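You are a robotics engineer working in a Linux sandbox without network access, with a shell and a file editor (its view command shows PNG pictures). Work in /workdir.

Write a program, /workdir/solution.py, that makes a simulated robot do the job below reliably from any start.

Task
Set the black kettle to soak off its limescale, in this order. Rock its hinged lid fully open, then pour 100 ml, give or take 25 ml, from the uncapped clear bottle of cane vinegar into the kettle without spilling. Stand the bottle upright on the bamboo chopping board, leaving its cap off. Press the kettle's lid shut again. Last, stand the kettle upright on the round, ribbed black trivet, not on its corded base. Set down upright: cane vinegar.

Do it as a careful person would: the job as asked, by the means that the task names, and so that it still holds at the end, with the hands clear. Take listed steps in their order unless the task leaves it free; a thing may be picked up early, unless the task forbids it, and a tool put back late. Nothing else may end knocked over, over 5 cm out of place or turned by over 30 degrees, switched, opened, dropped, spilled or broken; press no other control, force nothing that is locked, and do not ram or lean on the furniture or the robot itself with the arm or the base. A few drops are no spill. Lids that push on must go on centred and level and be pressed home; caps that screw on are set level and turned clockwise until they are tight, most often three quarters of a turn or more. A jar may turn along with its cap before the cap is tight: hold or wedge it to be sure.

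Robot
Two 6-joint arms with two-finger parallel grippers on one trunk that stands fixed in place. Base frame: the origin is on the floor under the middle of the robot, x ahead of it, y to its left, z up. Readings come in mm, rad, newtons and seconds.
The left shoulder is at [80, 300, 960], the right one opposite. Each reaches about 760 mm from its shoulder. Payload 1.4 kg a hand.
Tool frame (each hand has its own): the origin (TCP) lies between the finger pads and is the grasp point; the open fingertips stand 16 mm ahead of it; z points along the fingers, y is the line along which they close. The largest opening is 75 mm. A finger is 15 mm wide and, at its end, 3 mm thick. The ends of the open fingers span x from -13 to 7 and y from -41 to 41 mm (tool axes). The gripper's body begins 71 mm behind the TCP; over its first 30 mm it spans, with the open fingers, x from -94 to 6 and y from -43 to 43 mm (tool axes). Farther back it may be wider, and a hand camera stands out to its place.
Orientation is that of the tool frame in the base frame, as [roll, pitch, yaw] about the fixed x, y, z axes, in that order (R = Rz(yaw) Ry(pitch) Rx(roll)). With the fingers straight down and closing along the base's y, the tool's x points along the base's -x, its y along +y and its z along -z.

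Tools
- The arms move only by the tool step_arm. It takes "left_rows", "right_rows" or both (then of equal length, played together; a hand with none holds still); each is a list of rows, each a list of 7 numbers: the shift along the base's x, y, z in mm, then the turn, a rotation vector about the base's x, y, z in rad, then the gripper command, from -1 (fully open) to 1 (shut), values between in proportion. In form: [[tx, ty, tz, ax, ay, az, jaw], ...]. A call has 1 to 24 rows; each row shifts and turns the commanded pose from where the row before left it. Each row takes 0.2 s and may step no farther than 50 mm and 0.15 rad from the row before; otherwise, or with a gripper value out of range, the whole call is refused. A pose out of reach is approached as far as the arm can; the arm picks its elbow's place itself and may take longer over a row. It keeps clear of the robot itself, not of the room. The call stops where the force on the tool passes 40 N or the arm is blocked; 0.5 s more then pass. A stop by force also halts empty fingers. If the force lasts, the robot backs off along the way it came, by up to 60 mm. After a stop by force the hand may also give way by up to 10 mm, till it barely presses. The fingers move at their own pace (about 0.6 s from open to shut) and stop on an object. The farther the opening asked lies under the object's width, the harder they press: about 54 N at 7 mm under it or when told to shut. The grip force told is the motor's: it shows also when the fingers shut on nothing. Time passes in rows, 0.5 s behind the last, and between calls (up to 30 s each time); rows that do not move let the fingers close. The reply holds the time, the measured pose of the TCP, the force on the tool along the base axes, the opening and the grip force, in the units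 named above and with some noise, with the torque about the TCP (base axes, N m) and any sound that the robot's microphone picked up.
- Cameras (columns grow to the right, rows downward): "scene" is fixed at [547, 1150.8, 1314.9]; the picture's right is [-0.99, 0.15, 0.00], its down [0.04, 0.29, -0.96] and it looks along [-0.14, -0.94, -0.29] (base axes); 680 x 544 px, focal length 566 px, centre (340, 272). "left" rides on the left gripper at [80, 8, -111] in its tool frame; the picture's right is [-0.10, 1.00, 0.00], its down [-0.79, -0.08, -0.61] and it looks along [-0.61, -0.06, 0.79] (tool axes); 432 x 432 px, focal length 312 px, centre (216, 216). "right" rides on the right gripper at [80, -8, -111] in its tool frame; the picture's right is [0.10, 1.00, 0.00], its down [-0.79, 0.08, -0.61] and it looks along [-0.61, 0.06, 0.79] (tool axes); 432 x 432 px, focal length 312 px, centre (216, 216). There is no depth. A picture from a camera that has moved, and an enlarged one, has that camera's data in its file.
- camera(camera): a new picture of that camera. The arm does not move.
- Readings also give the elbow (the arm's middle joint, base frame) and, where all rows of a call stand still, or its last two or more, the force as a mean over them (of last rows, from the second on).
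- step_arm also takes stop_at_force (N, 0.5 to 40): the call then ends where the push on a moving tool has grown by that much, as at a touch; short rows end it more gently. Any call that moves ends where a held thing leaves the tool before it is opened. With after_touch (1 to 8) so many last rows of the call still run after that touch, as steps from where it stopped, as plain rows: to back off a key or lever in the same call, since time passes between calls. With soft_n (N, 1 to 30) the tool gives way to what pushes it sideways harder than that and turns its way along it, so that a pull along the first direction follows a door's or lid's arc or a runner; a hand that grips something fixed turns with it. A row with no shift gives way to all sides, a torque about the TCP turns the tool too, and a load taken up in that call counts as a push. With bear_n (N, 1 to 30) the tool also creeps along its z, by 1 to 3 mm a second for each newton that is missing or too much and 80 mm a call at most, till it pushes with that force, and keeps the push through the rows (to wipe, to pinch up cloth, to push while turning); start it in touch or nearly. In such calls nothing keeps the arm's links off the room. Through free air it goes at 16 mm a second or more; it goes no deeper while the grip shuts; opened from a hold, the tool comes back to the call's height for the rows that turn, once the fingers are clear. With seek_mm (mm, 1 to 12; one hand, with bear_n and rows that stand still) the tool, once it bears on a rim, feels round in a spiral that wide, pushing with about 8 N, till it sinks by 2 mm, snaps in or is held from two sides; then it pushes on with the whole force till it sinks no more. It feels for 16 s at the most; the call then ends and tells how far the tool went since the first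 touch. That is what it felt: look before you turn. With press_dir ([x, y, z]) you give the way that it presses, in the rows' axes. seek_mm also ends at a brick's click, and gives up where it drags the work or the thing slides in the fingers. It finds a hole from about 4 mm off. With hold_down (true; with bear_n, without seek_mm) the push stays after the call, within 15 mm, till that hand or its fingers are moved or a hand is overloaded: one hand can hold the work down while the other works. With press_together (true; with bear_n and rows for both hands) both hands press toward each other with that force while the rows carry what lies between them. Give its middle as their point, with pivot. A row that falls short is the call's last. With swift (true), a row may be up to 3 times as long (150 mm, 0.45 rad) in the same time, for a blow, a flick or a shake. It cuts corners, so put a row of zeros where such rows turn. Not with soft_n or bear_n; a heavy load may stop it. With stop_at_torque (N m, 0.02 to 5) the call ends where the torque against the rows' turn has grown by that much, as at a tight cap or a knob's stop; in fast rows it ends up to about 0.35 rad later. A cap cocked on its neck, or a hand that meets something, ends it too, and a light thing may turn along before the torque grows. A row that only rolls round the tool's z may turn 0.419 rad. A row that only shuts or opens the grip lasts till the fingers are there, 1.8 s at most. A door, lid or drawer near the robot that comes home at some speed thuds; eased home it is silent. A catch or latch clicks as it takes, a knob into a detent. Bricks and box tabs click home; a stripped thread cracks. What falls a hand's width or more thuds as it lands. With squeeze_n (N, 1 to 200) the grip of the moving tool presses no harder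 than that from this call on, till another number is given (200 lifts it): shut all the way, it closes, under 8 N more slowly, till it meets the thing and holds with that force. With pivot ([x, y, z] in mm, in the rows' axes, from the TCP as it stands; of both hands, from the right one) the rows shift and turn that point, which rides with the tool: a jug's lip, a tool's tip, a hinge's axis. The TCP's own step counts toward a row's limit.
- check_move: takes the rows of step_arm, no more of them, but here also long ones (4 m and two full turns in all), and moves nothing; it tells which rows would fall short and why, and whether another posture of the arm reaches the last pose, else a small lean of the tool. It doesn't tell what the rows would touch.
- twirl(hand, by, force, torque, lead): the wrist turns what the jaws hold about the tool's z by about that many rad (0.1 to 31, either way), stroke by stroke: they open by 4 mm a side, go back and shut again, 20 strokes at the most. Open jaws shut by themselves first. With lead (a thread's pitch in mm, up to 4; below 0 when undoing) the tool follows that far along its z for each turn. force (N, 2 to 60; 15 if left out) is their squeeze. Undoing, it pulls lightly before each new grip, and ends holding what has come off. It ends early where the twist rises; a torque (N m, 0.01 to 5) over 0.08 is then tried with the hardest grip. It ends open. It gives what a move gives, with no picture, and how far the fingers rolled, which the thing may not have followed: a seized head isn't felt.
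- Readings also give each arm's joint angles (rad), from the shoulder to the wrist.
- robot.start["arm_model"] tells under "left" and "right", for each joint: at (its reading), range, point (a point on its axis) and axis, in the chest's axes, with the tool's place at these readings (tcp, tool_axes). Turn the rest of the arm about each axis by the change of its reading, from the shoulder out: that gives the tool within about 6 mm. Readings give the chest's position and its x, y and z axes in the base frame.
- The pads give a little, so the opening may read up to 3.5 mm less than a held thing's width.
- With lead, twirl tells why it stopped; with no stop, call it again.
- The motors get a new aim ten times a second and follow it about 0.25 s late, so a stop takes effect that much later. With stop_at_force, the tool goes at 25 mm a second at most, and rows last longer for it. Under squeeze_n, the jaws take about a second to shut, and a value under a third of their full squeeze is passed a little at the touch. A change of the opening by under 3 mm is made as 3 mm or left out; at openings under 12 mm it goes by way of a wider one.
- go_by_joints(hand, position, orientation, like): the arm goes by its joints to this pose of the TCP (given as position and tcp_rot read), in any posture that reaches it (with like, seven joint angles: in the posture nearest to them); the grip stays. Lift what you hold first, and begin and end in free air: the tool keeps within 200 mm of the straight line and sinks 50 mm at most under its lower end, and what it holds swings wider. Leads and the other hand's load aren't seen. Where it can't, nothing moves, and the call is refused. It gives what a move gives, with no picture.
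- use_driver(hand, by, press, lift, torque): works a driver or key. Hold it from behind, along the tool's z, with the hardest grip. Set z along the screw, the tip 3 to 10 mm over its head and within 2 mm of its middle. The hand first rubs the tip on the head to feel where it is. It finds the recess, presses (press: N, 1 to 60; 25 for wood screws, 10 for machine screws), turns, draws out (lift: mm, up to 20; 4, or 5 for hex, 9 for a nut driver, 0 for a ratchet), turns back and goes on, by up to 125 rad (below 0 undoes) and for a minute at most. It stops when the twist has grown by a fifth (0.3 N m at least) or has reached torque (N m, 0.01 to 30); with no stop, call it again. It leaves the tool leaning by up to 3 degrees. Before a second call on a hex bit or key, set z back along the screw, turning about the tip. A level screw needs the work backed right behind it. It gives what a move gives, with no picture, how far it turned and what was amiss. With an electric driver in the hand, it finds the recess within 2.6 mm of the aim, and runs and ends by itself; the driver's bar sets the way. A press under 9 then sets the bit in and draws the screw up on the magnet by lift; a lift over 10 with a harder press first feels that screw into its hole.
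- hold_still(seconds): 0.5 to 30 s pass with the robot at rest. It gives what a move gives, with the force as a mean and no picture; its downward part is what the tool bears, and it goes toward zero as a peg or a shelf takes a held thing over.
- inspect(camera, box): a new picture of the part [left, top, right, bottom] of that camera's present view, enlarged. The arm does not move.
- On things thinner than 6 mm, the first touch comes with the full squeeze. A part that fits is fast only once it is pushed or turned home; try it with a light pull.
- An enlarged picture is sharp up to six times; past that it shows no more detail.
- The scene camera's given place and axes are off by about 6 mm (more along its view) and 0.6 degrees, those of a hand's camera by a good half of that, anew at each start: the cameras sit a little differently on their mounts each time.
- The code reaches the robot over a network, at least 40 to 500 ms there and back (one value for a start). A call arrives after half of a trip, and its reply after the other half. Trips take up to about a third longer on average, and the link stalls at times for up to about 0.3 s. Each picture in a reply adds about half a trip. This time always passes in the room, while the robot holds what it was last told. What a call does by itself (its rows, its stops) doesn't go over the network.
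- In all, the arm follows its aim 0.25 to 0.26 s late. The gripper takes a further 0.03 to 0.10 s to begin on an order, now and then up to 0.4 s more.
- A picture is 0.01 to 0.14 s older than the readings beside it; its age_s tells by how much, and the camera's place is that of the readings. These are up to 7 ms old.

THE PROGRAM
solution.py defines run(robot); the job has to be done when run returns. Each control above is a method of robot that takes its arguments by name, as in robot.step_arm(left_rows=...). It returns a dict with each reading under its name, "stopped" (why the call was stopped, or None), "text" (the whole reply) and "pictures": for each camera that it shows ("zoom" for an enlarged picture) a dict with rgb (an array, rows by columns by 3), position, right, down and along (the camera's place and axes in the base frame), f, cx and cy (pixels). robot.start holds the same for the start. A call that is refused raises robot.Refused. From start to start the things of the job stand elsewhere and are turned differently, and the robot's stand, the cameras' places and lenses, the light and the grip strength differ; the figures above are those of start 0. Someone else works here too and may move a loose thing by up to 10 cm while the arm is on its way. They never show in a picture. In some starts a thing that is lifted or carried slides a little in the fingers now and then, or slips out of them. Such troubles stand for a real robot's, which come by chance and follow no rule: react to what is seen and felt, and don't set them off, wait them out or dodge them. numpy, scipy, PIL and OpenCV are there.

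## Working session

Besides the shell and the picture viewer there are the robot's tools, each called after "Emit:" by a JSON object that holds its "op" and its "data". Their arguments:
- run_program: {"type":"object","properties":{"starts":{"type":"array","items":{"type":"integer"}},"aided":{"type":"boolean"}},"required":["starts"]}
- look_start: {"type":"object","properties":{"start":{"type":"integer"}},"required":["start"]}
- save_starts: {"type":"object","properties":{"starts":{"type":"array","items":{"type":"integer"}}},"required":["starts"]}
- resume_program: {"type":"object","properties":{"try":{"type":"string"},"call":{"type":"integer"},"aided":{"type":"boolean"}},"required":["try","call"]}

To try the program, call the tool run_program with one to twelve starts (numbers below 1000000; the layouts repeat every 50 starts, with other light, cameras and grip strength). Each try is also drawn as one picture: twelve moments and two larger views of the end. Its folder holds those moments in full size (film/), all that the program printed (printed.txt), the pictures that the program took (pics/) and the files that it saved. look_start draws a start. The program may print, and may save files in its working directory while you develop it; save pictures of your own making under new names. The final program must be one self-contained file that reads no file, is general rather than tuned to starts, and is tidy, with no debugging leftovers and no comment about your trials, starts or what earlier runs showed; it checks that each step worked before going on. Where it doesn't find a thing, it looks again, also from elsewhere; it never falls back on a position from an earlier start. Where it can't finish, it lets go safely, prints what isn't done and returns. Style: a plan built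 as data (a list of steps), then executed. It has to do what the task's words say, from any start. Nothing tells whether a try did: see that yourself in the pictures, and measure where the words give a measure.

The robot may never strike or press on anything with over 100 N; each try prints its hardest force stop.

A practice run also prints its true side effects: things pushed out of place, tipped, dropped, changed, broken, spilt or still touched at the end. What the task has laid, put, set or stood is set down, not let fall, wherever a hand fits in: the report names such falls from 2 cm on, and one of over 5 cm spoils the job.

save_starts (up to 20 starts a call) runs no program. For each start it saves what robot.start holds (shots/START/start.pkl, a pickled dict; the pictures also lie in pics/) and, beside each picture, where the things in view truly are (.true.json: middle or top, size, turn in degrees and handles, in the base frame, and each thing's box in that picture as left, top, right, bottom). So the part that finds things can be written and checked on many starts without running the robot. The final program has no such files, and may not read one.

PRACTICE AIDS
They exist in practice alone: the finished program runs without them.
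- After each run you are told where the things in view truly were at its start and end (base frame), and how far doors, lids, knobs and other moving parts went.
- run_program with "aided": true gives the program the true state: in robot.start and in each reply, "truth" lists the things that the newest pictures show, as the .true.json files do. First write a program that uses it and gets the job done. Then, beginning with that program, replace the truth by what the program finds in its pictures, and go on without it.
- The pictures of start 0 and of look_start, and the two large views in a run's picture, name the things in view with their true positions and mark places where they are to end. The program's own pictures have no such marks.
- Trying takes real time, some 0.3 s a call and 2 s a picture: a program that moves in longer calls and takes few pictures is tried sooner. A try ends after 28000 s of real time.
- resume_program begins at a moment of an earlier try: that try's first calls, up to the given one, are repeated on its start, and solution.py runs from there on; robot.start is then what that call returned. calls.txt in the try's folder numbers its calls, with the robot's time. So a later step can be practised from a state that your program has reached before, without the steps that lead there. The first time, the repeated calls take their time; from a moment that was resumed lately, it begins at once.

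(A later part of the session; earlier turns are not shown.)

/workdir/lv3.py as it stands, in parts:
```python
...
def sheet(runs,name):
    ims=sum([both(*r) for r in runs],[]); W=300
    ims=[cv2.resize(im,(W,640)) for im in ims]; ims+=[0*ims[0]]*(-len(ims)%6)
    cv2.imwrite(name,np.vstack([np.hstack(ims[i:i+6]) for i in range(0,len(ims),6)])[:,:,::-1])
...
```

View /workdir/v/lv_c.png

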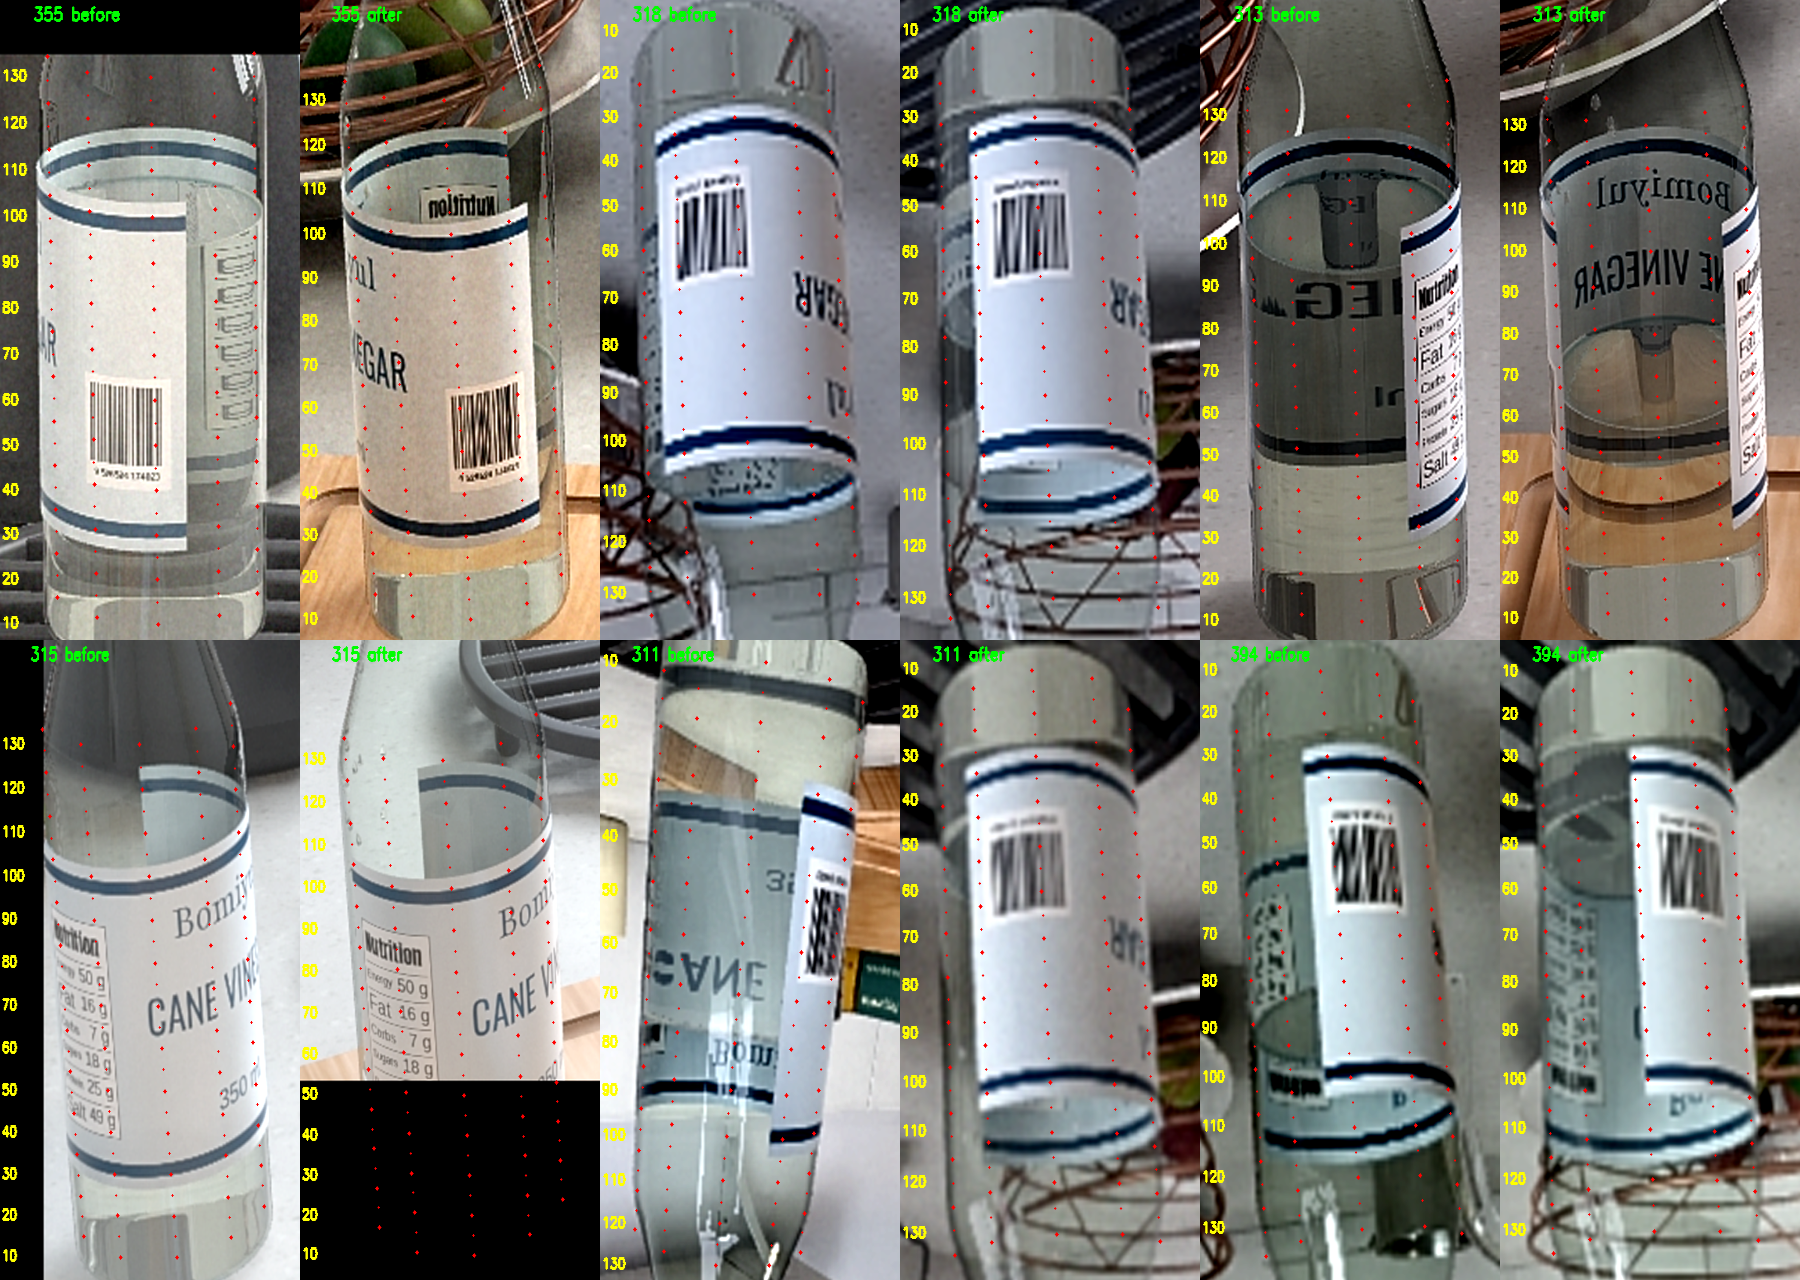

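Emit:
{"op": "run_program", "data": {"starts": [444,421,422,423,424,425,426,427,428,429,430,431], "aided": false}}

```text
start 444: the program ran to its end; ended at 971 s after 855 calls; force stops 0; side effects: none; picture: runs/060_start444/film.png
truly, at the start (base frame, mm): kettle lid middle [532.0, -166.0, 1099.0], turned to -0.0 degrees (shut 0.0, open 82.0); cane vinegar bottle middle [690.0, 214.0, 1001.0], turned 146.0 degrees; kettle middle [529.0, -194.0, 998.0], turned -95.0 degrees; trivet top [515.0, 63.0, 918.0], turned -170.0 degrees; kettle switch middle [431.0, -210.0, 922.0], turned to -0.0 degrees (shut 0.0, open 14.0); bottle cap middle [550.0, 240.0, 909.0], turned -90.0 degrees; trivet middle [515.0, 63.0, 909.0], turned -170.0 degrees; spotted baking dish middle [550.0, 550.0, 939.0], turned -105.0 degrees; browned chicken drumstick middle [580.0, 514.0, 947.0], turned -90.0 degrees; browned chicken thigh middle [534.0, 590.0, 946.0], turned -90.0 degrees; bamboo chopping board middle [615.0, 519.0, 914.0], turned -92.0 degrees; crockery cupboard door middle [455.0, 337.0, 510.0], turned to 0.0 degrees (shut 0.0, open 94.0)
truly, at the end (base frame, mm): kettle lid middle [525.0, 52.0, 1117.0], turned to -0.0 degrees (shut 0.0, open 82.0); cane vinegar bottle middle [707.0, 373.0, 1019.0], turned 154.0 degrees; kettle middle [534.0, 25.0, 1016.0], turned -71.0 degrees; chopping board top [610.0, 520.0, 918.0], turned -90.0 degrees; mug middle [530.0, -410.0, 947.0], turned -150.0 degrees; kettle switch middle [450.0, -28.0, 940.0], turned to 0.0 degrees (shut 0.0, open 14.0)
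truly, parts that move: kettle lid turns from 0 (shut) to 82 (open) degrees: -0 at the start, -0 to 82 on the way, -0 at the end; kettle switch turns from 0 (shut) to 14 (open) degrees: -0 at the start, -0 to -0 on the way, 0 at the end; crockery cupboard door turns from 0 (shut) to 94 (open) degrees: 0 at the start, 0 to 0 on the way, 0 at the end
Poured 91 ml by weight
Trouble with 'stand the bottle on the chopping board': the left arm stopped: stopped in row 1 (left hand): the held thing left the tool; the commanded pose is now the measured one
Done

start 421: the program ran to its end; ended at 510 s after 294 calls; force stops 0; side effects: none; picture: runs/060_start421/film.png
truly, at the start (base frame, mm): kettle lid middle [553.0, -359.0, 1099.0], turned to -0.0 degrees (shut 0.0, open 82.0); cane vinegar bottle middle [654.0, 59.0, 1001.0], turned -168.0 degrees; kettle middle [525.0, -362.0, 998.0], turned -172.0 degrees; trivet top [463.0, -89.0, 918.0], turned -106.0 degrees; kettle switch middle [488.0, -270.0, 922.0], turned to -0.0 degrees (shut 0.0, open 14.0); bottle cap middle [500.0, 90.0, 909.0], turned -90.0 degrees; spotted baking dish middle [500.0, 400.0, 939.0], turned -105.0 degrees; trivet middle [463.0, -89.0, 909.0], turned -106.0 degrees; browned chicken thigh middle [484.0, 440.0, 946.0], turned -90.0 degrees; browned chicken drumstick middle [530.0, 364.0, 947.0], turned -90.0 degrees; bamboo chopping board middle [565.0, 369.0, 914.0], turned -92.0 degrees; crockery cupboard door middle [405.0, 187.0, 510.0], turned to 0.0 degrees (shut 0.0, open 94.0)
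truly, at the end (base frame, mm): kettle lid middle [455.0, -100.0, 1117.0], turned to -0.0 degrees (shut 0.0, open 82.0); cane vinegar bottle middle [625.0, 224.0, 1019.0], turned -154.0 degrees; kettle middle [466.0, -126.0, 1016.0], turned -67.0 degrees; kettle switch middle [387.0, -187.0, 940.0], turned to 0.0 degrees (shut 0.0, open 14.0); trivet middle [463.0, -89.0, 909.0], turned -106.0 degrees; mug middle [480.0, -560.0, 947.0], turned -150.0 degrees
truly, parts that move: kettle lid turns from 0 (shut) to 82 (open) degrees: -0 at the start, -0 to 82 on the way, -0 at the end; kettle switch turns from 0 (shut) to 14 (open) degrees: -0 at the start, -0 to -0 on the way, 0 at the end; crockery cupboard door turns from 0 (shut) to 94 (open) degrees: 0 at the start, 0 to 0 on the way, 0 at the end
Poured 92 ml by weight
Done

start 422: the program ran to its end; ended at 501 s after 309 calls; force stops 0; side effects: none; picture: runs/060_start422/film.png
truly, at the start (base frame, mm): kettle lid middle [519.0, -233.0, 1099.0], turned to -0.0 degrees (shut 0.0, open 82.0); cane vinegar bottle middle [680.0, 141.0, 1001.0], turned 59.0 degrees; kettle middle [520.0, -205.0, 998.0], turned 88.0 degrees; chopping board top [610.0, 470.0, 918.0], turned -90.0 degrees; trivet top [513.0, 46.0, 918.0], turned -169.0 degrees; bottle cap middle [550.0, 190.0, 909.0], turned -90.0 degrees; mug middle [530.0, -460.0, 947.0], turned -150.0 degrees; spotted baking dish middle [550.0, 500.0, 939.0], turned -105.0 degrees; trivet middle [513.0, 46.0, 909.0], turned -169.0 degrees; kettle switch middle [617.0, -183.0, 922.0], turned to -0.0 degrees (shut 0.0, open 14.0); browned chicken drumstick middle [580.0, 464.0, 947.0], turned -90.0 degrees; browned chicken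 thigh middle [534.0, 540.0, 946.0], turned -90.0 degrees; bamboo chopping board middle [615.0, 469.0, 914.0], turned -92.0 degrees; crockery cupboard door middle [455.0, 287.0, 510.0], turned to 0.0 degrees (shut 0.0, open 94.0)
truly, at the end (base frame, mm): kettle lid middle [522.0, 35.0, 1117.0], turned to -0.0 degrees (shut 0.0, open 82.0); cane vinegar bottle middle [719.0, 331.0, 1019.0], turned 79.0 degrees; kettle middle [532.0, 9.0, 1016.0], turned -69.0 degrees; chopping board top [610.0, 470.0, 918.0], turned -90.0 degrees; kettle switch middle [451.0, -49.0, 940.0], turned to 0.0 degrees (shut 0.0, open 14.0); mug middle [530.0, -460.0, 947.0], turned -150.0 degrees
truly, parts that move: kettle lid turns from 0 (shut) to 82 (open) degrees: -0 at the start, -0 to 82 on the way, -0 at the end; kettle switch turns from 0 (shut) to 14 (open) degrees: -0 at the start, -0 to -0 on the way, 0 at the end; crockery cupboard door turns from 0 (shut) to 94 (open) degrees: 0 at the start, 0 to 0 on the way, 0 at the end
Poured 101 ml by weight
Done

start 423: the program ran to its end; ended at 440 s after 279 calls; force stops 0; side effects: none; picture: runs/060_start423/film.png
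truly, at the start (base frame, mm): kettle lid middle [452.0, -246.0, 1099.0], turned to -0.0 degrees (shut 0.0, open 82.0); cane vinegar bottle middle [602.0, 121.0, 1001.0], turned -163.0 degrees; kettle middle [449.0, -274.0, 998.0], turned -95.0 degrees; chopping board top [510.0, 420.0, 918.0], turned -90.0 degrees; trivet top [430.0, -10.0, 918.0], turned -90.0 degrees; mug middle [430.0, -510.0, 947.0], turned -150.0 degrees; spotted baking dish middle [450.0, 450.0, 939.0], turned -105.0 degrees; kettle switch middle [351.0, -291.0, 922.0], turned to -0.0 degrees (shut 0.0, open 14.0); browned chicken drumstick middle [480.0, 414.0, 947.0], turned -90.0 degrees; bottle cap middle [450.0, 140.0, 909.0], turned -90.0 degrees; browned chicken thigh middle [434.0, 490.0, 946.0], turned -90.0 degrees; bamboo chopping board middle [515.0, 419.0, 914.0], turned -92.0 degrees; trivet middle [430.0, -10.0, 909.0], turned -90.0 degrees
truly, at the end (base frame, mm): kettle lid middle [437.0, -22.0, 1117.0], turned to -0.0 degrees (shut 0.0, open 82.0); cane vinegar bottle middle [581.0, 275.0, 1019.0], turned -149.0 degrees; kettle middle [444.0, -49.0, 1016.0], turned -74.0 degrees; chopping board top [510.0, 420.0, 918.0], turned -90.0 degrees; mug middle [430.0, -510.0, 947.0], turned -150.0 degrees; browned chicken thigh middle [434.0, 490.0, 946.0], turned -90.0 degrees; spotted baking dish middle [450.0, 450.0, 939.0], turned -105.0 degrees; trivet middle [430.0, -10.0, 909.0], turned -90.0 degrees
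truly, parts that move: kettle lid turns from 0 (shut) to 82 (open) degrees: -0 at the start, -0 to 82 on the way, -0 at the end; kettle switch turns from 0 (shut) to 14 (open) degrees: -0 at the start, -0 to -0 on the way, 0 at the end
Poured 89 ml by weight
Done

start 424: the program ran to its end; ended at 542 s after 378 calls; force stops 0; side effects: none; picture: runs/060_start424/film.png
truly, at the start (base frame, mm): kettle lid middle [608.0, -273.0, 1099.0], turned to -0.0 degrees (shut 0.0, open 82.0); cane vinegar bottle middle [748.0, 56.0, 1001.0], turned 19.0 degrees; kettle middle [580.0, -272.0, 998.0], turned 177.0 degrees; chopping board top [660.0, 370.0, 918.0], turned -90.0 degrees; trivet top [572.0, -57.0, 918.0], turned -76.0 degrees; kettle switch middle [560.0, -174.0, 922.0], turned to -0.0 degrees (shut 0.0, open 14.0); spotted baking dish middle [600.0, 400.0, 939.0], turned -105.0 degrees; browned chicken thigh middle [584.0, 440.0, 946.0], turned -90.0 degrees; browned chicken drumstick middle [630.0, 364.0, 947.0], turned -90.0 degrees; trivet middle [572.0, -57.0, 909.0], turned -76.0 degrees; bottle cap middle [600.0, 90.0, 909.0], turned -90.0 degrees; bamboo chopping board middle [665.0, 369.0, 914.0], turned -92.0 degrees; mug middle [580.0, -560.0, 947.0], turned -150.0 degrees; crockery cupboard door middle [505.0, 187.0, 510.0], turned to 0.0 degrees (shut 0.0, open 94.0)
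truly, at the end (base frame, mm): kettle lid middle [581.0, -66.0, 1117.0], turned to -0.0 degrees (shut 0.0, open 82.0); cane vinegar bottle middle [733.0, 234.0, 1019.0], turned 35.0 degrees; kettle middle [589.0, -93.0, 1016.0], turned -72.0 degrees; chopping board top [660.0, 370.0, 918.0], turned -90.0 degrees; kettle switch middle [504.0, -145.0, 940.0], turned to 0.0 degrees (shut 0.0, open 14.0)
truly, parts that move: kettle lid turns from 0 (shut) to 82 (open) degrees: -0 at the start, -0 to 82 on the way, -0 at the end; kettle switch turns from 0 (shut) to 14 (open) degrees: -0 at the start, -0 to -0 on the way, 0 at the end; crockery cupboard door turns from 0 (shut) to 94 (open) degrees: 0 at the start, 0 to 0 on the way, 0 at the end
Trouble with 'pour 100 ml of vinegar into the kettle': the bottle has slid in the fingers
Trouble with 'pour 100 ml of vinegar into the kettle': the right arm stopped: stopped in row 7 (right hand): the held thing left the tool; the commanded pose is now the measured one
Poured 97 ml by weight
Done

start 425: the program ran to its end; ended at 456 s after 303 calls; force stops 0; side effects: none; picture: runs/060_start425/film.png
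truly, at the start (base frame, mm): kettle lid middle [540.0, -315.0, 1099.0], turned to -0.0 degrees (shut 0.0, open 82.0); cane vinegar bottle middle [731.0, 60.0, 1001.0], turned -40.0 degrees; kettle middle [545.0, -343.0, 998.0], turned -79.0 degrees; chopping board top [660.0, 370.0, 918.0], turned -90.0 degrees; kettle switch middle [455.0, -385.0, 922.0], turned to -0.0 degrees (shut 0.0, open 14.0); spotted baking dish middle [601.0, 400.0, 939.0], turned -105.0 degrees; browned chicken thigh middle [584.0, 440.0, 946.0], turned -90.0 degrees; browned chicken drumstick middle [630.0, 364.0, 947.0], turned -90.0 degrees; bamboo chopping board middle [665.0, 369.0, 914.0], turned -92.0 degrees; trivet middle [566.0, -48.0, 909.0], turned 168.0 degrees; crockery cupboard door middle [505.0, 187.0, 510.0], turned to 0.0 degrees (shut 0.0, open 94.0)
truly, at the end (base frame, mm): kettle lid middle [575.0, -56.0, 1117.0], turned to -0.0 degrees (shut 0.0, open 82.0); cane vinegar bottle middle [785.0, 228.0, 1019.0], turned -20.0 degrees; kettle middle [579.0, -84.0, 1016.0], turned -80.0 degrees; chopping board top [660.0, 370.0, 918.0], turned -90.0 degrees; kettle switch middle [489.0, -124.0, 940.0], turned to 0.0 degrees (shut 0.0, open 14.0)
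truly, parts that move: kettle lid turns from 0 (shut) to 82 (open) degrees: -0 at the start, -0 to 82 on the way, -0 at the end; kettle switch turns from 0 (shut) to 14 (open) degrees: -0 at the start, -0 to -0 on the way, 0 at the end; crockery cupboard door turns from 0 (shut) to 94 (open) degrees: 0 at the start, 0 to 0 on the way, 0 at the end
Poured 95 ml by weight
Done

start 426: the program ran to its end; ended at 571 s after 353 calls; force stops 0; side effects: none; picture: runs/060_start426/film.png
truly, at the start (base frame, mm): kettle lid middle [565.0, -231.0, 1099.0], turned to -0.0 degrees (shut 0.0, open 82.0); cane vinegar bottle middle [613.0, 56.0, 1001.0], turned 17.0 degrees; kettle middle [537.0, -230.0, 998.0], turned 180.0 degrees; chopping board top [560.0, 370.0, 918.0], turned -90.0 degrees; trivet top [467.0, -40.0, 918.0], turned 87.0 degrees; bottle cap middle [500.0, 90.0, 909.0], turned -90.0 degrees; spotted baking dish middle [500.0, 400.0, 939.0], turned -105.0 degrees; kettle switch middle [513.0, -133.0, 922.0], turned to -0.0 degrees (shut 0.0, open 14.0); browned chicken thigh middle [484.0, 440.0, 946.0], turned -90.0 degrees; browned chicken drumstick middle [530.0, 364.0, 947.0], turned -90.0 degrees; bamboo chopping board middle [565.0, 369.0, 914.0], turned -92.0 degrees; trivet middle [467.0, -40.0, 909.0], turned 87.0 degrees; mug middle [480.0, -560.0, 947.0], turned -150.0 degrees; crockery cupboard door middle [405.0, 187.0, 510.0], turned to 0.0 degrees (shut 0.0, open 94.0)
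truly, at the end (base frame, mm): kettle lid middle [475.0, -49.0, 1117.0], turned to -0.0 degrees (shut 0.0, open 82.0); cane vinegar bottle middle [624.0, 230.0, 1019.0], turned 44.0 degrees; kettle middle [483.0, -76.0, 1016.0], turned -72.0 degrees; chopping board top [560.0, 370.0, 918.0], turned -90.0 degrees; kettle switch middle [399.0, -128.0, 940.0], turned to 0.0 degrees (shut 0.0, open 14.0); mug middle [480.0, -560.0, 947.0], turned -150.0 degrees; browned chicken thigh middle [484.0, 440.0, 946.0], turned -90.0 degrees; trivet middle [467.0, -40.0, 909.0], turned 87.0 degrees
truly, parts that move: kettle lid turns from 0 (shut) to 82 (open) degrees: -0 at the start, -0 to 82 on the way, -0 at the end; kettle switch turns from 0 (shut) to 14 (open) degrees: -0 at the start, -0 to -0 on the way, 0 at the end; crockery cupboard door turns from 0 (shut) to 94 (open) degrees: 0 at the start, 0 to 0 on the way, 0 at the end
Trouble with 'pour 100 ml of vinegar into the kettle': the bottle has slid in the fingers
Poured 96 ml by weight
Done

start 427: the program ran to its end; ended at 468 s after 278 calls; force stops 0; side effects: none; picture: runs/060_start427/film.png
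truly, at the start (base frame, mm): kettle lid middle [542.0, -230.0, 1099.0], turned to -0.0 degrees (shut 0.0, open 82.0); cane vinegar bottle middle [700.0, 111.0, 1001.0], turned -93.0 degrees; kettle middle [569.0, -238.0, 998.0], turned -15.0 degrees; chopping board top [610.0, 420.0, 918.0], turned -90.0 degrees; trivet top [538.0, -4.0, 918.0], turned -164.0 degrees; spotted baking dish middle [550.0, 450.0, 939.0], turned -105.0 degrees; bottle cap middle [550.0, 140.0, 909.0], turned -90.0 degrees; browned chicken thigh middle [534.0, 490.0, 946.0], turned -90.0 degrees; mug middle [530.0, -510.0, 947.0], turned -150.0 degrees; browned chicken drumstick middle [580.0, 414.0, 947.0], turned -90.0 degrees; bamboo chopping board middle [615.0, 419.0, 914.0], turned -92.0 degrees; trivet middle [538.0, -4.0, 909.0], turned -164.0 degrees; crockery cupboard door middle [455.0, 237.0, 510.0], turned to 0.0 degrees (shut 0.0, open 94.0)
truly, at the end (base frame, mm): kettle lid middle [547.0, -8.0, 1117.0], turned to -0.0 degrees (shut 0.0, open 82.0); cane vinegar bottle middle [714.0, 266.0, 1019.0], turned -79.0 degrees; kettle middle [554.0, -35.0, 1016.0], turned -74.0 degrees; chopping board top [610.0, 420.0, 918.0], turned -90.0 degrees; kettle switch middle [468.0, -84.0, 940.0], turned to 0.0 degrees (shut 0.0, open 14.0); mug middle [530.0, -510.0, 947.0], turned -150.0 degrees
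truly, parts that move: kettle lid turns from 0 (shut) to 82 (open) degrees: -0 at the start, -0 to 82 on the way, -0 at the end; crockery cupboard door turns from 0 (shut) to 94 (open) degrees: 0 at the start, 0 to 0 on the way, 0 at the end; kettle switch turns from 0 (shut) to 14 (open) degrees: -0 at the start, -0 to -0 on the way, 0 at the end
Poured 100 ml by weight
Done

start 428: the program ran to its end; ended at 520 s after 300 calls; force stops 0; side effects: none; picture: runs/060_start428/film.png
truly, at the start (base frame, mm): kettle lid middle [574.0, -379.0, 1099.0], turned to -0.0 degrees (shut 0.0, open 82.0); cane vinegar bottle middle [721.0, -19.0, 1001.0], turned -2.0 degrees; kettle middle [602.0, -374.0, 998.0], turned 11.0 degrees; trivet top [580.0, -60.0, 918.0], turned -90.0 degrees; spotted baking dish middle [600.0, 400.0, 939.0], turned -105.0 degrees; browned chicken thigh middle [584.0, 440.0, 946.0], turned -90.0 degrees; browned chicken drumstick middle [630.0, 364.0, 947.0], turned -90.0 degrees; bottle cap middle [600.0, 90.0, 909.0], turned -90.0 degrees; trivet middle [580.0, -60.0, 909.0], turned -90.0 degrees; bamboo chopping board middle [665.0, 369.0, 914.0], turned -92.0 degrees; mug middle [580.0, -560.0, 947.0], turned -150.0 degrees; crockery cupboard door middle [505.0, 187.0, 510.0], turned to 0.0 degrees (shut 0.0, open 94.0)
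truly, at the end (base frame, mm): kettle lid middle [582.0, -65.0, 1117.0], turned to -0.0 degrees (shut 0.0, open 82.0); cane vinegar bottle middle [757.0, 224.0, 1019.0], turned 14.0 degrees; kettle middle [584.0, -93.0, 1016.0], turned -85.0 degrees; kettle switch middle [490.0, -124.0, 940.0], turned to 0.0 degrees (shut 0.0, open 14.0)
truly, parts that move: kettle lid turns from 0 (shut) to 82 (open) degrees: -0 at the start, -0 to 82 on the way, -0 at the end; crockery cupboard door turns from 0 (shut) to 94 (open) degrees: 0 at the start, 0 to 0 on the way, 0 at the end; kettle switch turns from 0 (shut) to 14 (open) degrees: 0 at the start, 0 to 0 on the way, 0 at the end
Poured 112 ml by weight
Done

start 429: the program ran to its end; ended at 429 s after 284 calls; force stops 0; side effects: none; picture: runs/060_start429/film.png
truly, at the start (base frame, mm): kettle lid middle [508.0, -188.0, 1099.0], turned to -0.0 degrees (shut 0.0, open 82.0); cane vinegar bottle middle [694.0, 139.0, 1001.0], turned 90.0 degrees; kettle middle [531.0, -204.0, 998.0], turned -33.0 degrees; chopping board top [610.0, 470.0, 918.0], turned -90.0 degrees; trivet top [530.0, 40.0, 918.0], turned -90.0 degrees; bottle cap middle [550.0, 190.0, 909.0], turned -90.0 degrees; mug middle [530.0, -460.0, 947.0], turned -150.0 degrees; spotted baking dish middle [550.0, 500.0, 939.0], turned -105.0 degrees; browned chicken drumstick middle [580.0, 464.0, 947.0], turned -90.0 degrees; browned chicken thigh middle [534.0, 540.0, 946.0], turned -90.0 degrees; trivet middle [530.0, 40.0, 909.0], turned -90.0 degrees; bamboo chopping board middle [615.0, 469.0, 914.0], turned -92.0 degrees; crockery cupboard door middle [455.0, 287.0, 510.0], turned to 0.0 degrees (shut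 0.0, open 94.0)
truly, at the end (base frame, mm): kettle lid middle [536.0, 30.0, 1117.0], turned to -0.0 degrees (shut 0.0, open 82.0); cane vinegar bottle middle [720.0, 310.0, 1019.0], turned 105.0 degrees; kettle middle [543.0, 3.0, 1016.0], turned -73.0 degrees; chopping board top [610.0, 470.0, 918.0], turned -90.0 degrees; kettle switch middle [458.0, -48.0, 940.0], turned to 0.0 degrees (shut 0.0, open 14.0); mug middle [530.0, -460.0, 947.0], turned -150.0 degrees
truly, parts that move: kettle lid turns from 0 (shut) to 82 (open) degrees: -0 at the start, -0 to 82 on the way, -0 at the end; crockery cupboard door turns from 0 (shut) to 94 (open) degrees: 0 at the start, 0 to 0 on the way, 0 at the end; kettle switch turns from 0 (shut) to 14 (open) degrees: -0 at the start, -0 to -0 on the way, 0 at the end
Poured 98 ml by weight
Done

start 430: the program ran to its end; ended at 554 s after 309 calls; force stops 0; side effects: none; picture: runs/060_start430/film.png
truly, at the start (base frame, mm): kettle lid middle [592.0, -325.0, 1099.0], turned to -0.0 degrees (shut 0.0, open 82.0); cane vinegar bottle middle [750.0, 38.0, 1001.0], turned -173.0 degrees; kettle middle [574.0, -346.0, 998.0], turned -129.0 degrees; chopping board top [660.0, 370.0, 918.0], turned -90.0 degrees; trivet top [580.0, -60.0, 918.0], turned -90.0 degrees; kettle switch middle [484.0, -304.0, 922.0], turned to -0.0 degrees (shut 0.0, open 14.0); spotted baking dish middle [600.0, 400.0, 939.0], turned -105.0 degrees; browned chicken thigh middle [584.0, 440.0, 946.0], turned -90.0 degrees; browned chicken drumstick middle [630.0, 364.0, 947.0], turned -90.0 degrees; bottle cap middle [600.0, 90.0, 909.0], turned -90.0 degrees; trivet middle [580.0, -60.0, 909.0], turned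 -90.0 degrees; bamboo chopping board middle [665.0, 369.0, 914.0], turned -92.0 degrees; mug middle [580.0, -560.0, 947.0], turned -150.0 degrees; crockery cupboard door middle [505.0, 187.0, 510.0], turned to 0.0 degrees (shut 0.0, open 94.0)
truly, at the end (base frame, mm): kettle lid middle [584.0, -66.0, 1117.0], turned to -0.0 degrees (shut 0.0, open 82.0); cane vinegar bottle middle [761.0, 200.0, 1019.0], turned -145.0 degrees; kettle middle [586.0, -94.0, 1016.0], turned -85.0 degrees; chopping board top [660.0, 370.0, 918.0], turned -90.0 degrees; kettle switch middle [492.0, -126.0, 940.0], turned to 0.0 degrees (shut 0.0, open 14.0)
truly, parts that move: kettle lid turns from 0 (shut) to 82 (open) degrees: -0 at the start, -0 to 82 on the way, -0 at the end; kettle switch turns from 0 (shut) to 14 (open) degrees: -0 at the start, -0 to -0 on the way, 0 at the end; crockery cupboard door turns from 0 (shut) to 94 (open) degrees: 0 at the start, 0 to 0 on the way, 0 at the end
Poured 101 ml by weight
Done

start 431: the program ran to its end; ended at 441 s after 278 calls; force stops 0; side effects: none; picture: runs/060_start431/film.png
truly, at the start (base frame, mm): kettle lid middle [458.0, -196.0, 1099.0], turned to -0.0 degrees (shut 0.0, open 82.0); cane vinegar bottle middle [639.0, 153.0, 1001.0], turned 12.0 degrees; kettle middle [469.0, -222.0, 998.0], turned -66.0 degrees; chopping board top [560.0, 470.0, 918.0], turned -90.0 degrees; trivet top [453.0, 34.0, 918.0], turned -177.0 degrees; kettle switch middle [391.0, -283.0, 922.0], turned to -0.0 degrees (shut 0.0, open 14.0); mug middle [480.0, -460.0, 947.0], turned -150.0 degrees; bottle cap middle [500.0, 190.0, 909.0], turned -90.0 degrees; spotted baking dish middle [500.0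, 500.0, 939.0], turned -105.0 degrees; browned chicken drumstick middle [530.0, 464.0, 947.0], turned -90.0 degrees; trivet middle [453.0, 34.0, 909.0], turned -177.0 degrees; browned chicken thigh middle [484.0, 540.0, 946.0], turned -90.0 degrees; bamboo chopping board middle [565.0, 469.0, 914.0], turned -92.0 degrees; crockery cupboard door middle [405.0, 287.0, 510.0], turned to 0.0 degrees (shut 0.0, open 94.0)
truly, at the end (base frame, mm): kettle lid middle [461.0, 27.0, 1117.0], turned to -0.0 degrees (shut 0.0, open 82.0); cane vinegar bottle middle [660.0, 314.0, 1019.0], turned 27.0 degrees; kettle middle [470.0, 0.0, 1016.0], turned -71.0 degrees; chopping board top [560.0, 470.0, 918.0], turned -90.0 degrees; mug middle [480.0, -460.0, 947.0], turned -150.0 degrees; browned chicken thigh middle [484.0, 540.0, 946.0], turned -90.0 degrees
truly, parts that move: kettle lid turns from 0 (shut) to 82 (open) degrees: -0 at the start, -0 to 82 on the way, -0 at the end; kettle switch turns from 0 (shut) to 14 (open) degrees: -0 at the start, -0 to -0 on the way, 0 at the end; crockery cupboard door turns from 0 (shut) to 94 (open) degrees: 0 at the start, 0 to 0 on the way, 0 at the end
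Poured 93 ml by weight
Done
```

```bash
cd /workdir; cmp solution.py runs/060_start431/solution.py && echo same; grep -nE "open\(|pickle|truth|note|imwrite|start [0-9]" solution.py | grep -v "open_lid\|LID_OPEN" ; cat > lv4.py <<'EOF'
from lv3 import *
D={444:((690,214,146),(515,63),(707,373,154)),423:((602,121,-163),(430,-10),(581,275,-149)),424:((748,56,19),(572,-57),(733,234,35)),428:((721,-19,-2),(580,-60),(757,224,14)),426:((613,56,17),(467,-40),(624,230,44)),431:((639,153,12),(453,34),(660,314,27))}
sheet([(f'060_start{k}',*v) for k,v in D.items()],'v/lv_d.png')
EOF
timeout 200 python3 lv4.py
```

```text
same
060_start444 61 93 0.72; 060_start444 747 157 0.69; 060_start423 13 112 0.84; 060_start423 195 76 0.67; 060_start424 95 21 0.72; 060_start424 346 86 0.8; 060_start428 96 29 0.66; 060_start428 216 39 0.62; 060_start426 78 21 0.77; 060_start426 211 72 0.73; 060_start431 11 38 0.8; 060_start431 278 52 0.75; 
```

View /workdir/v/lv_d.png

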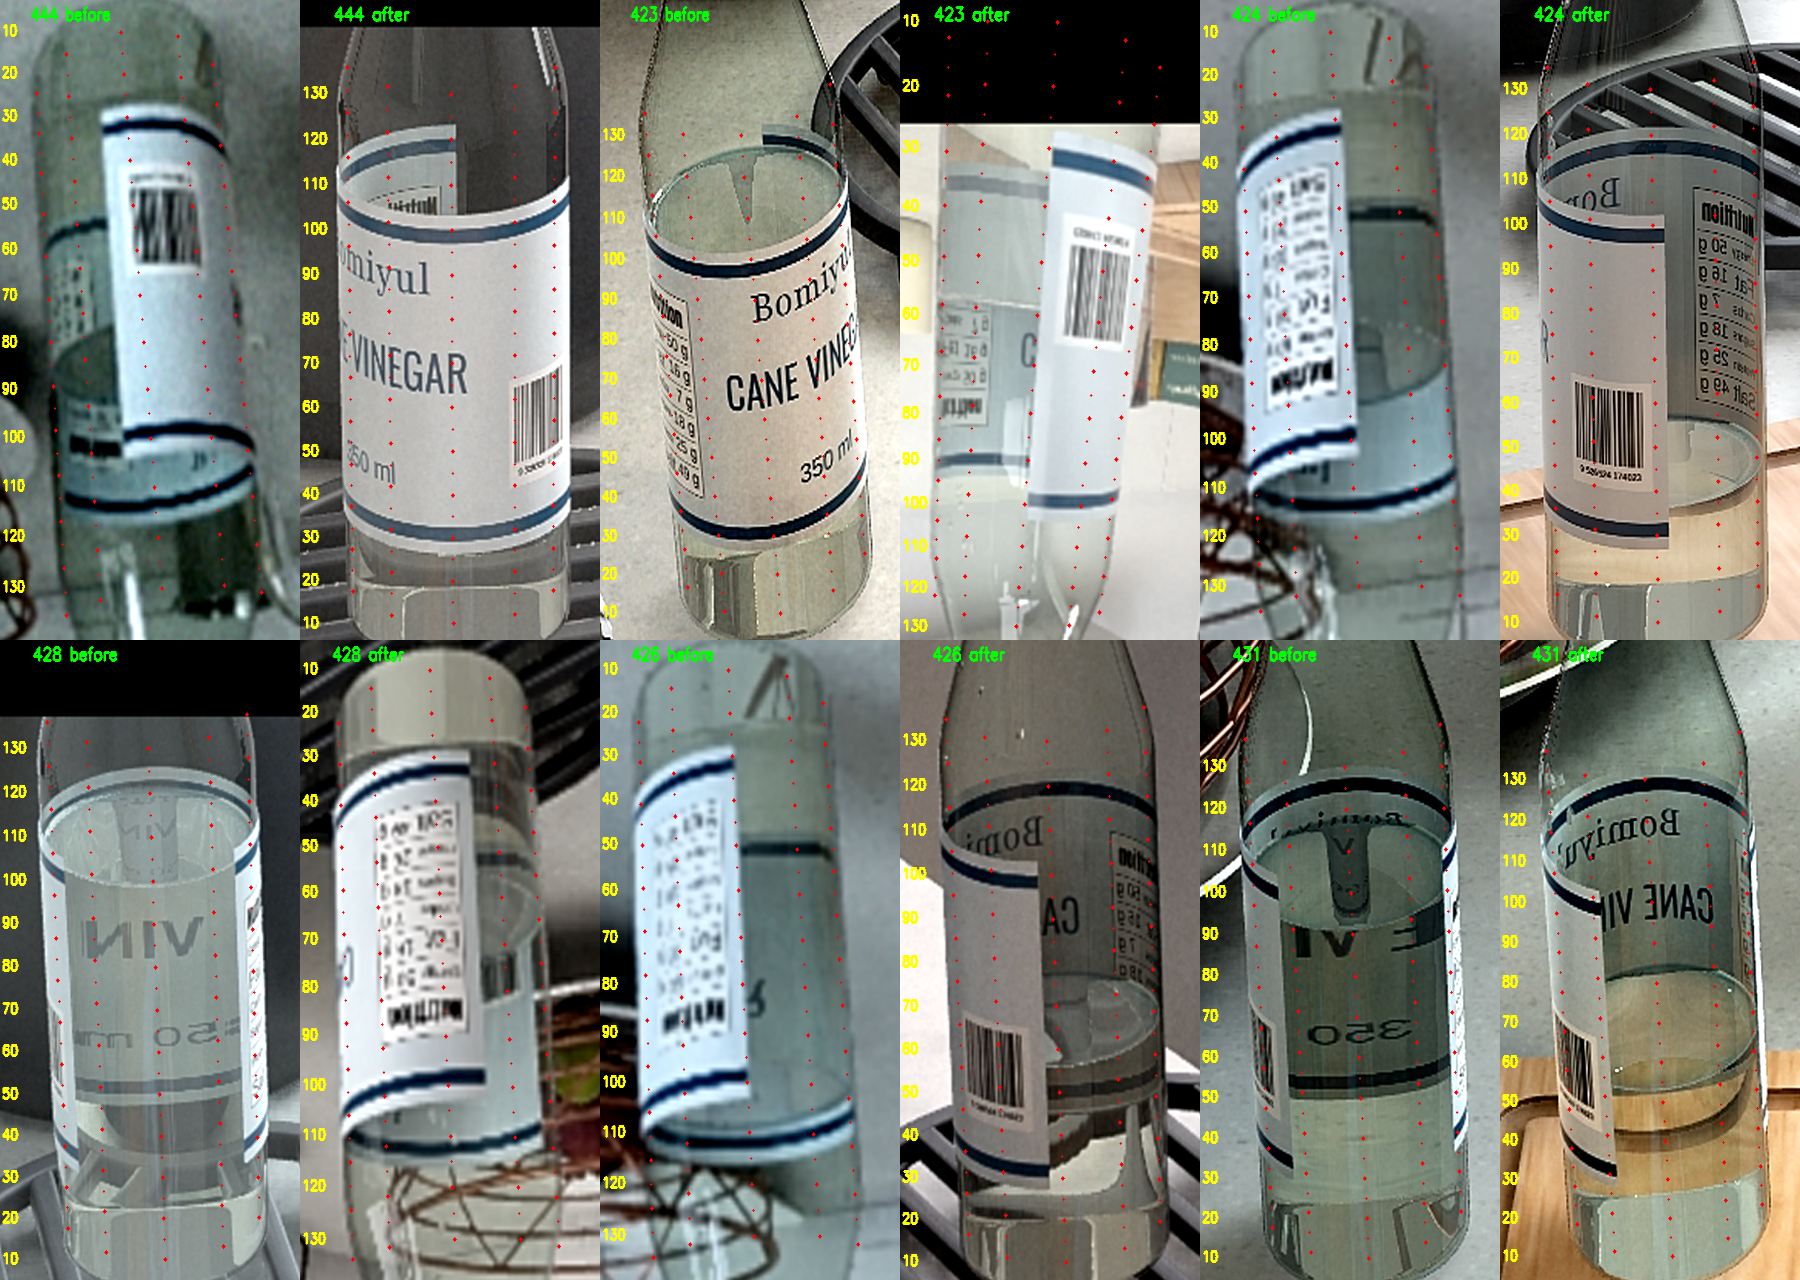

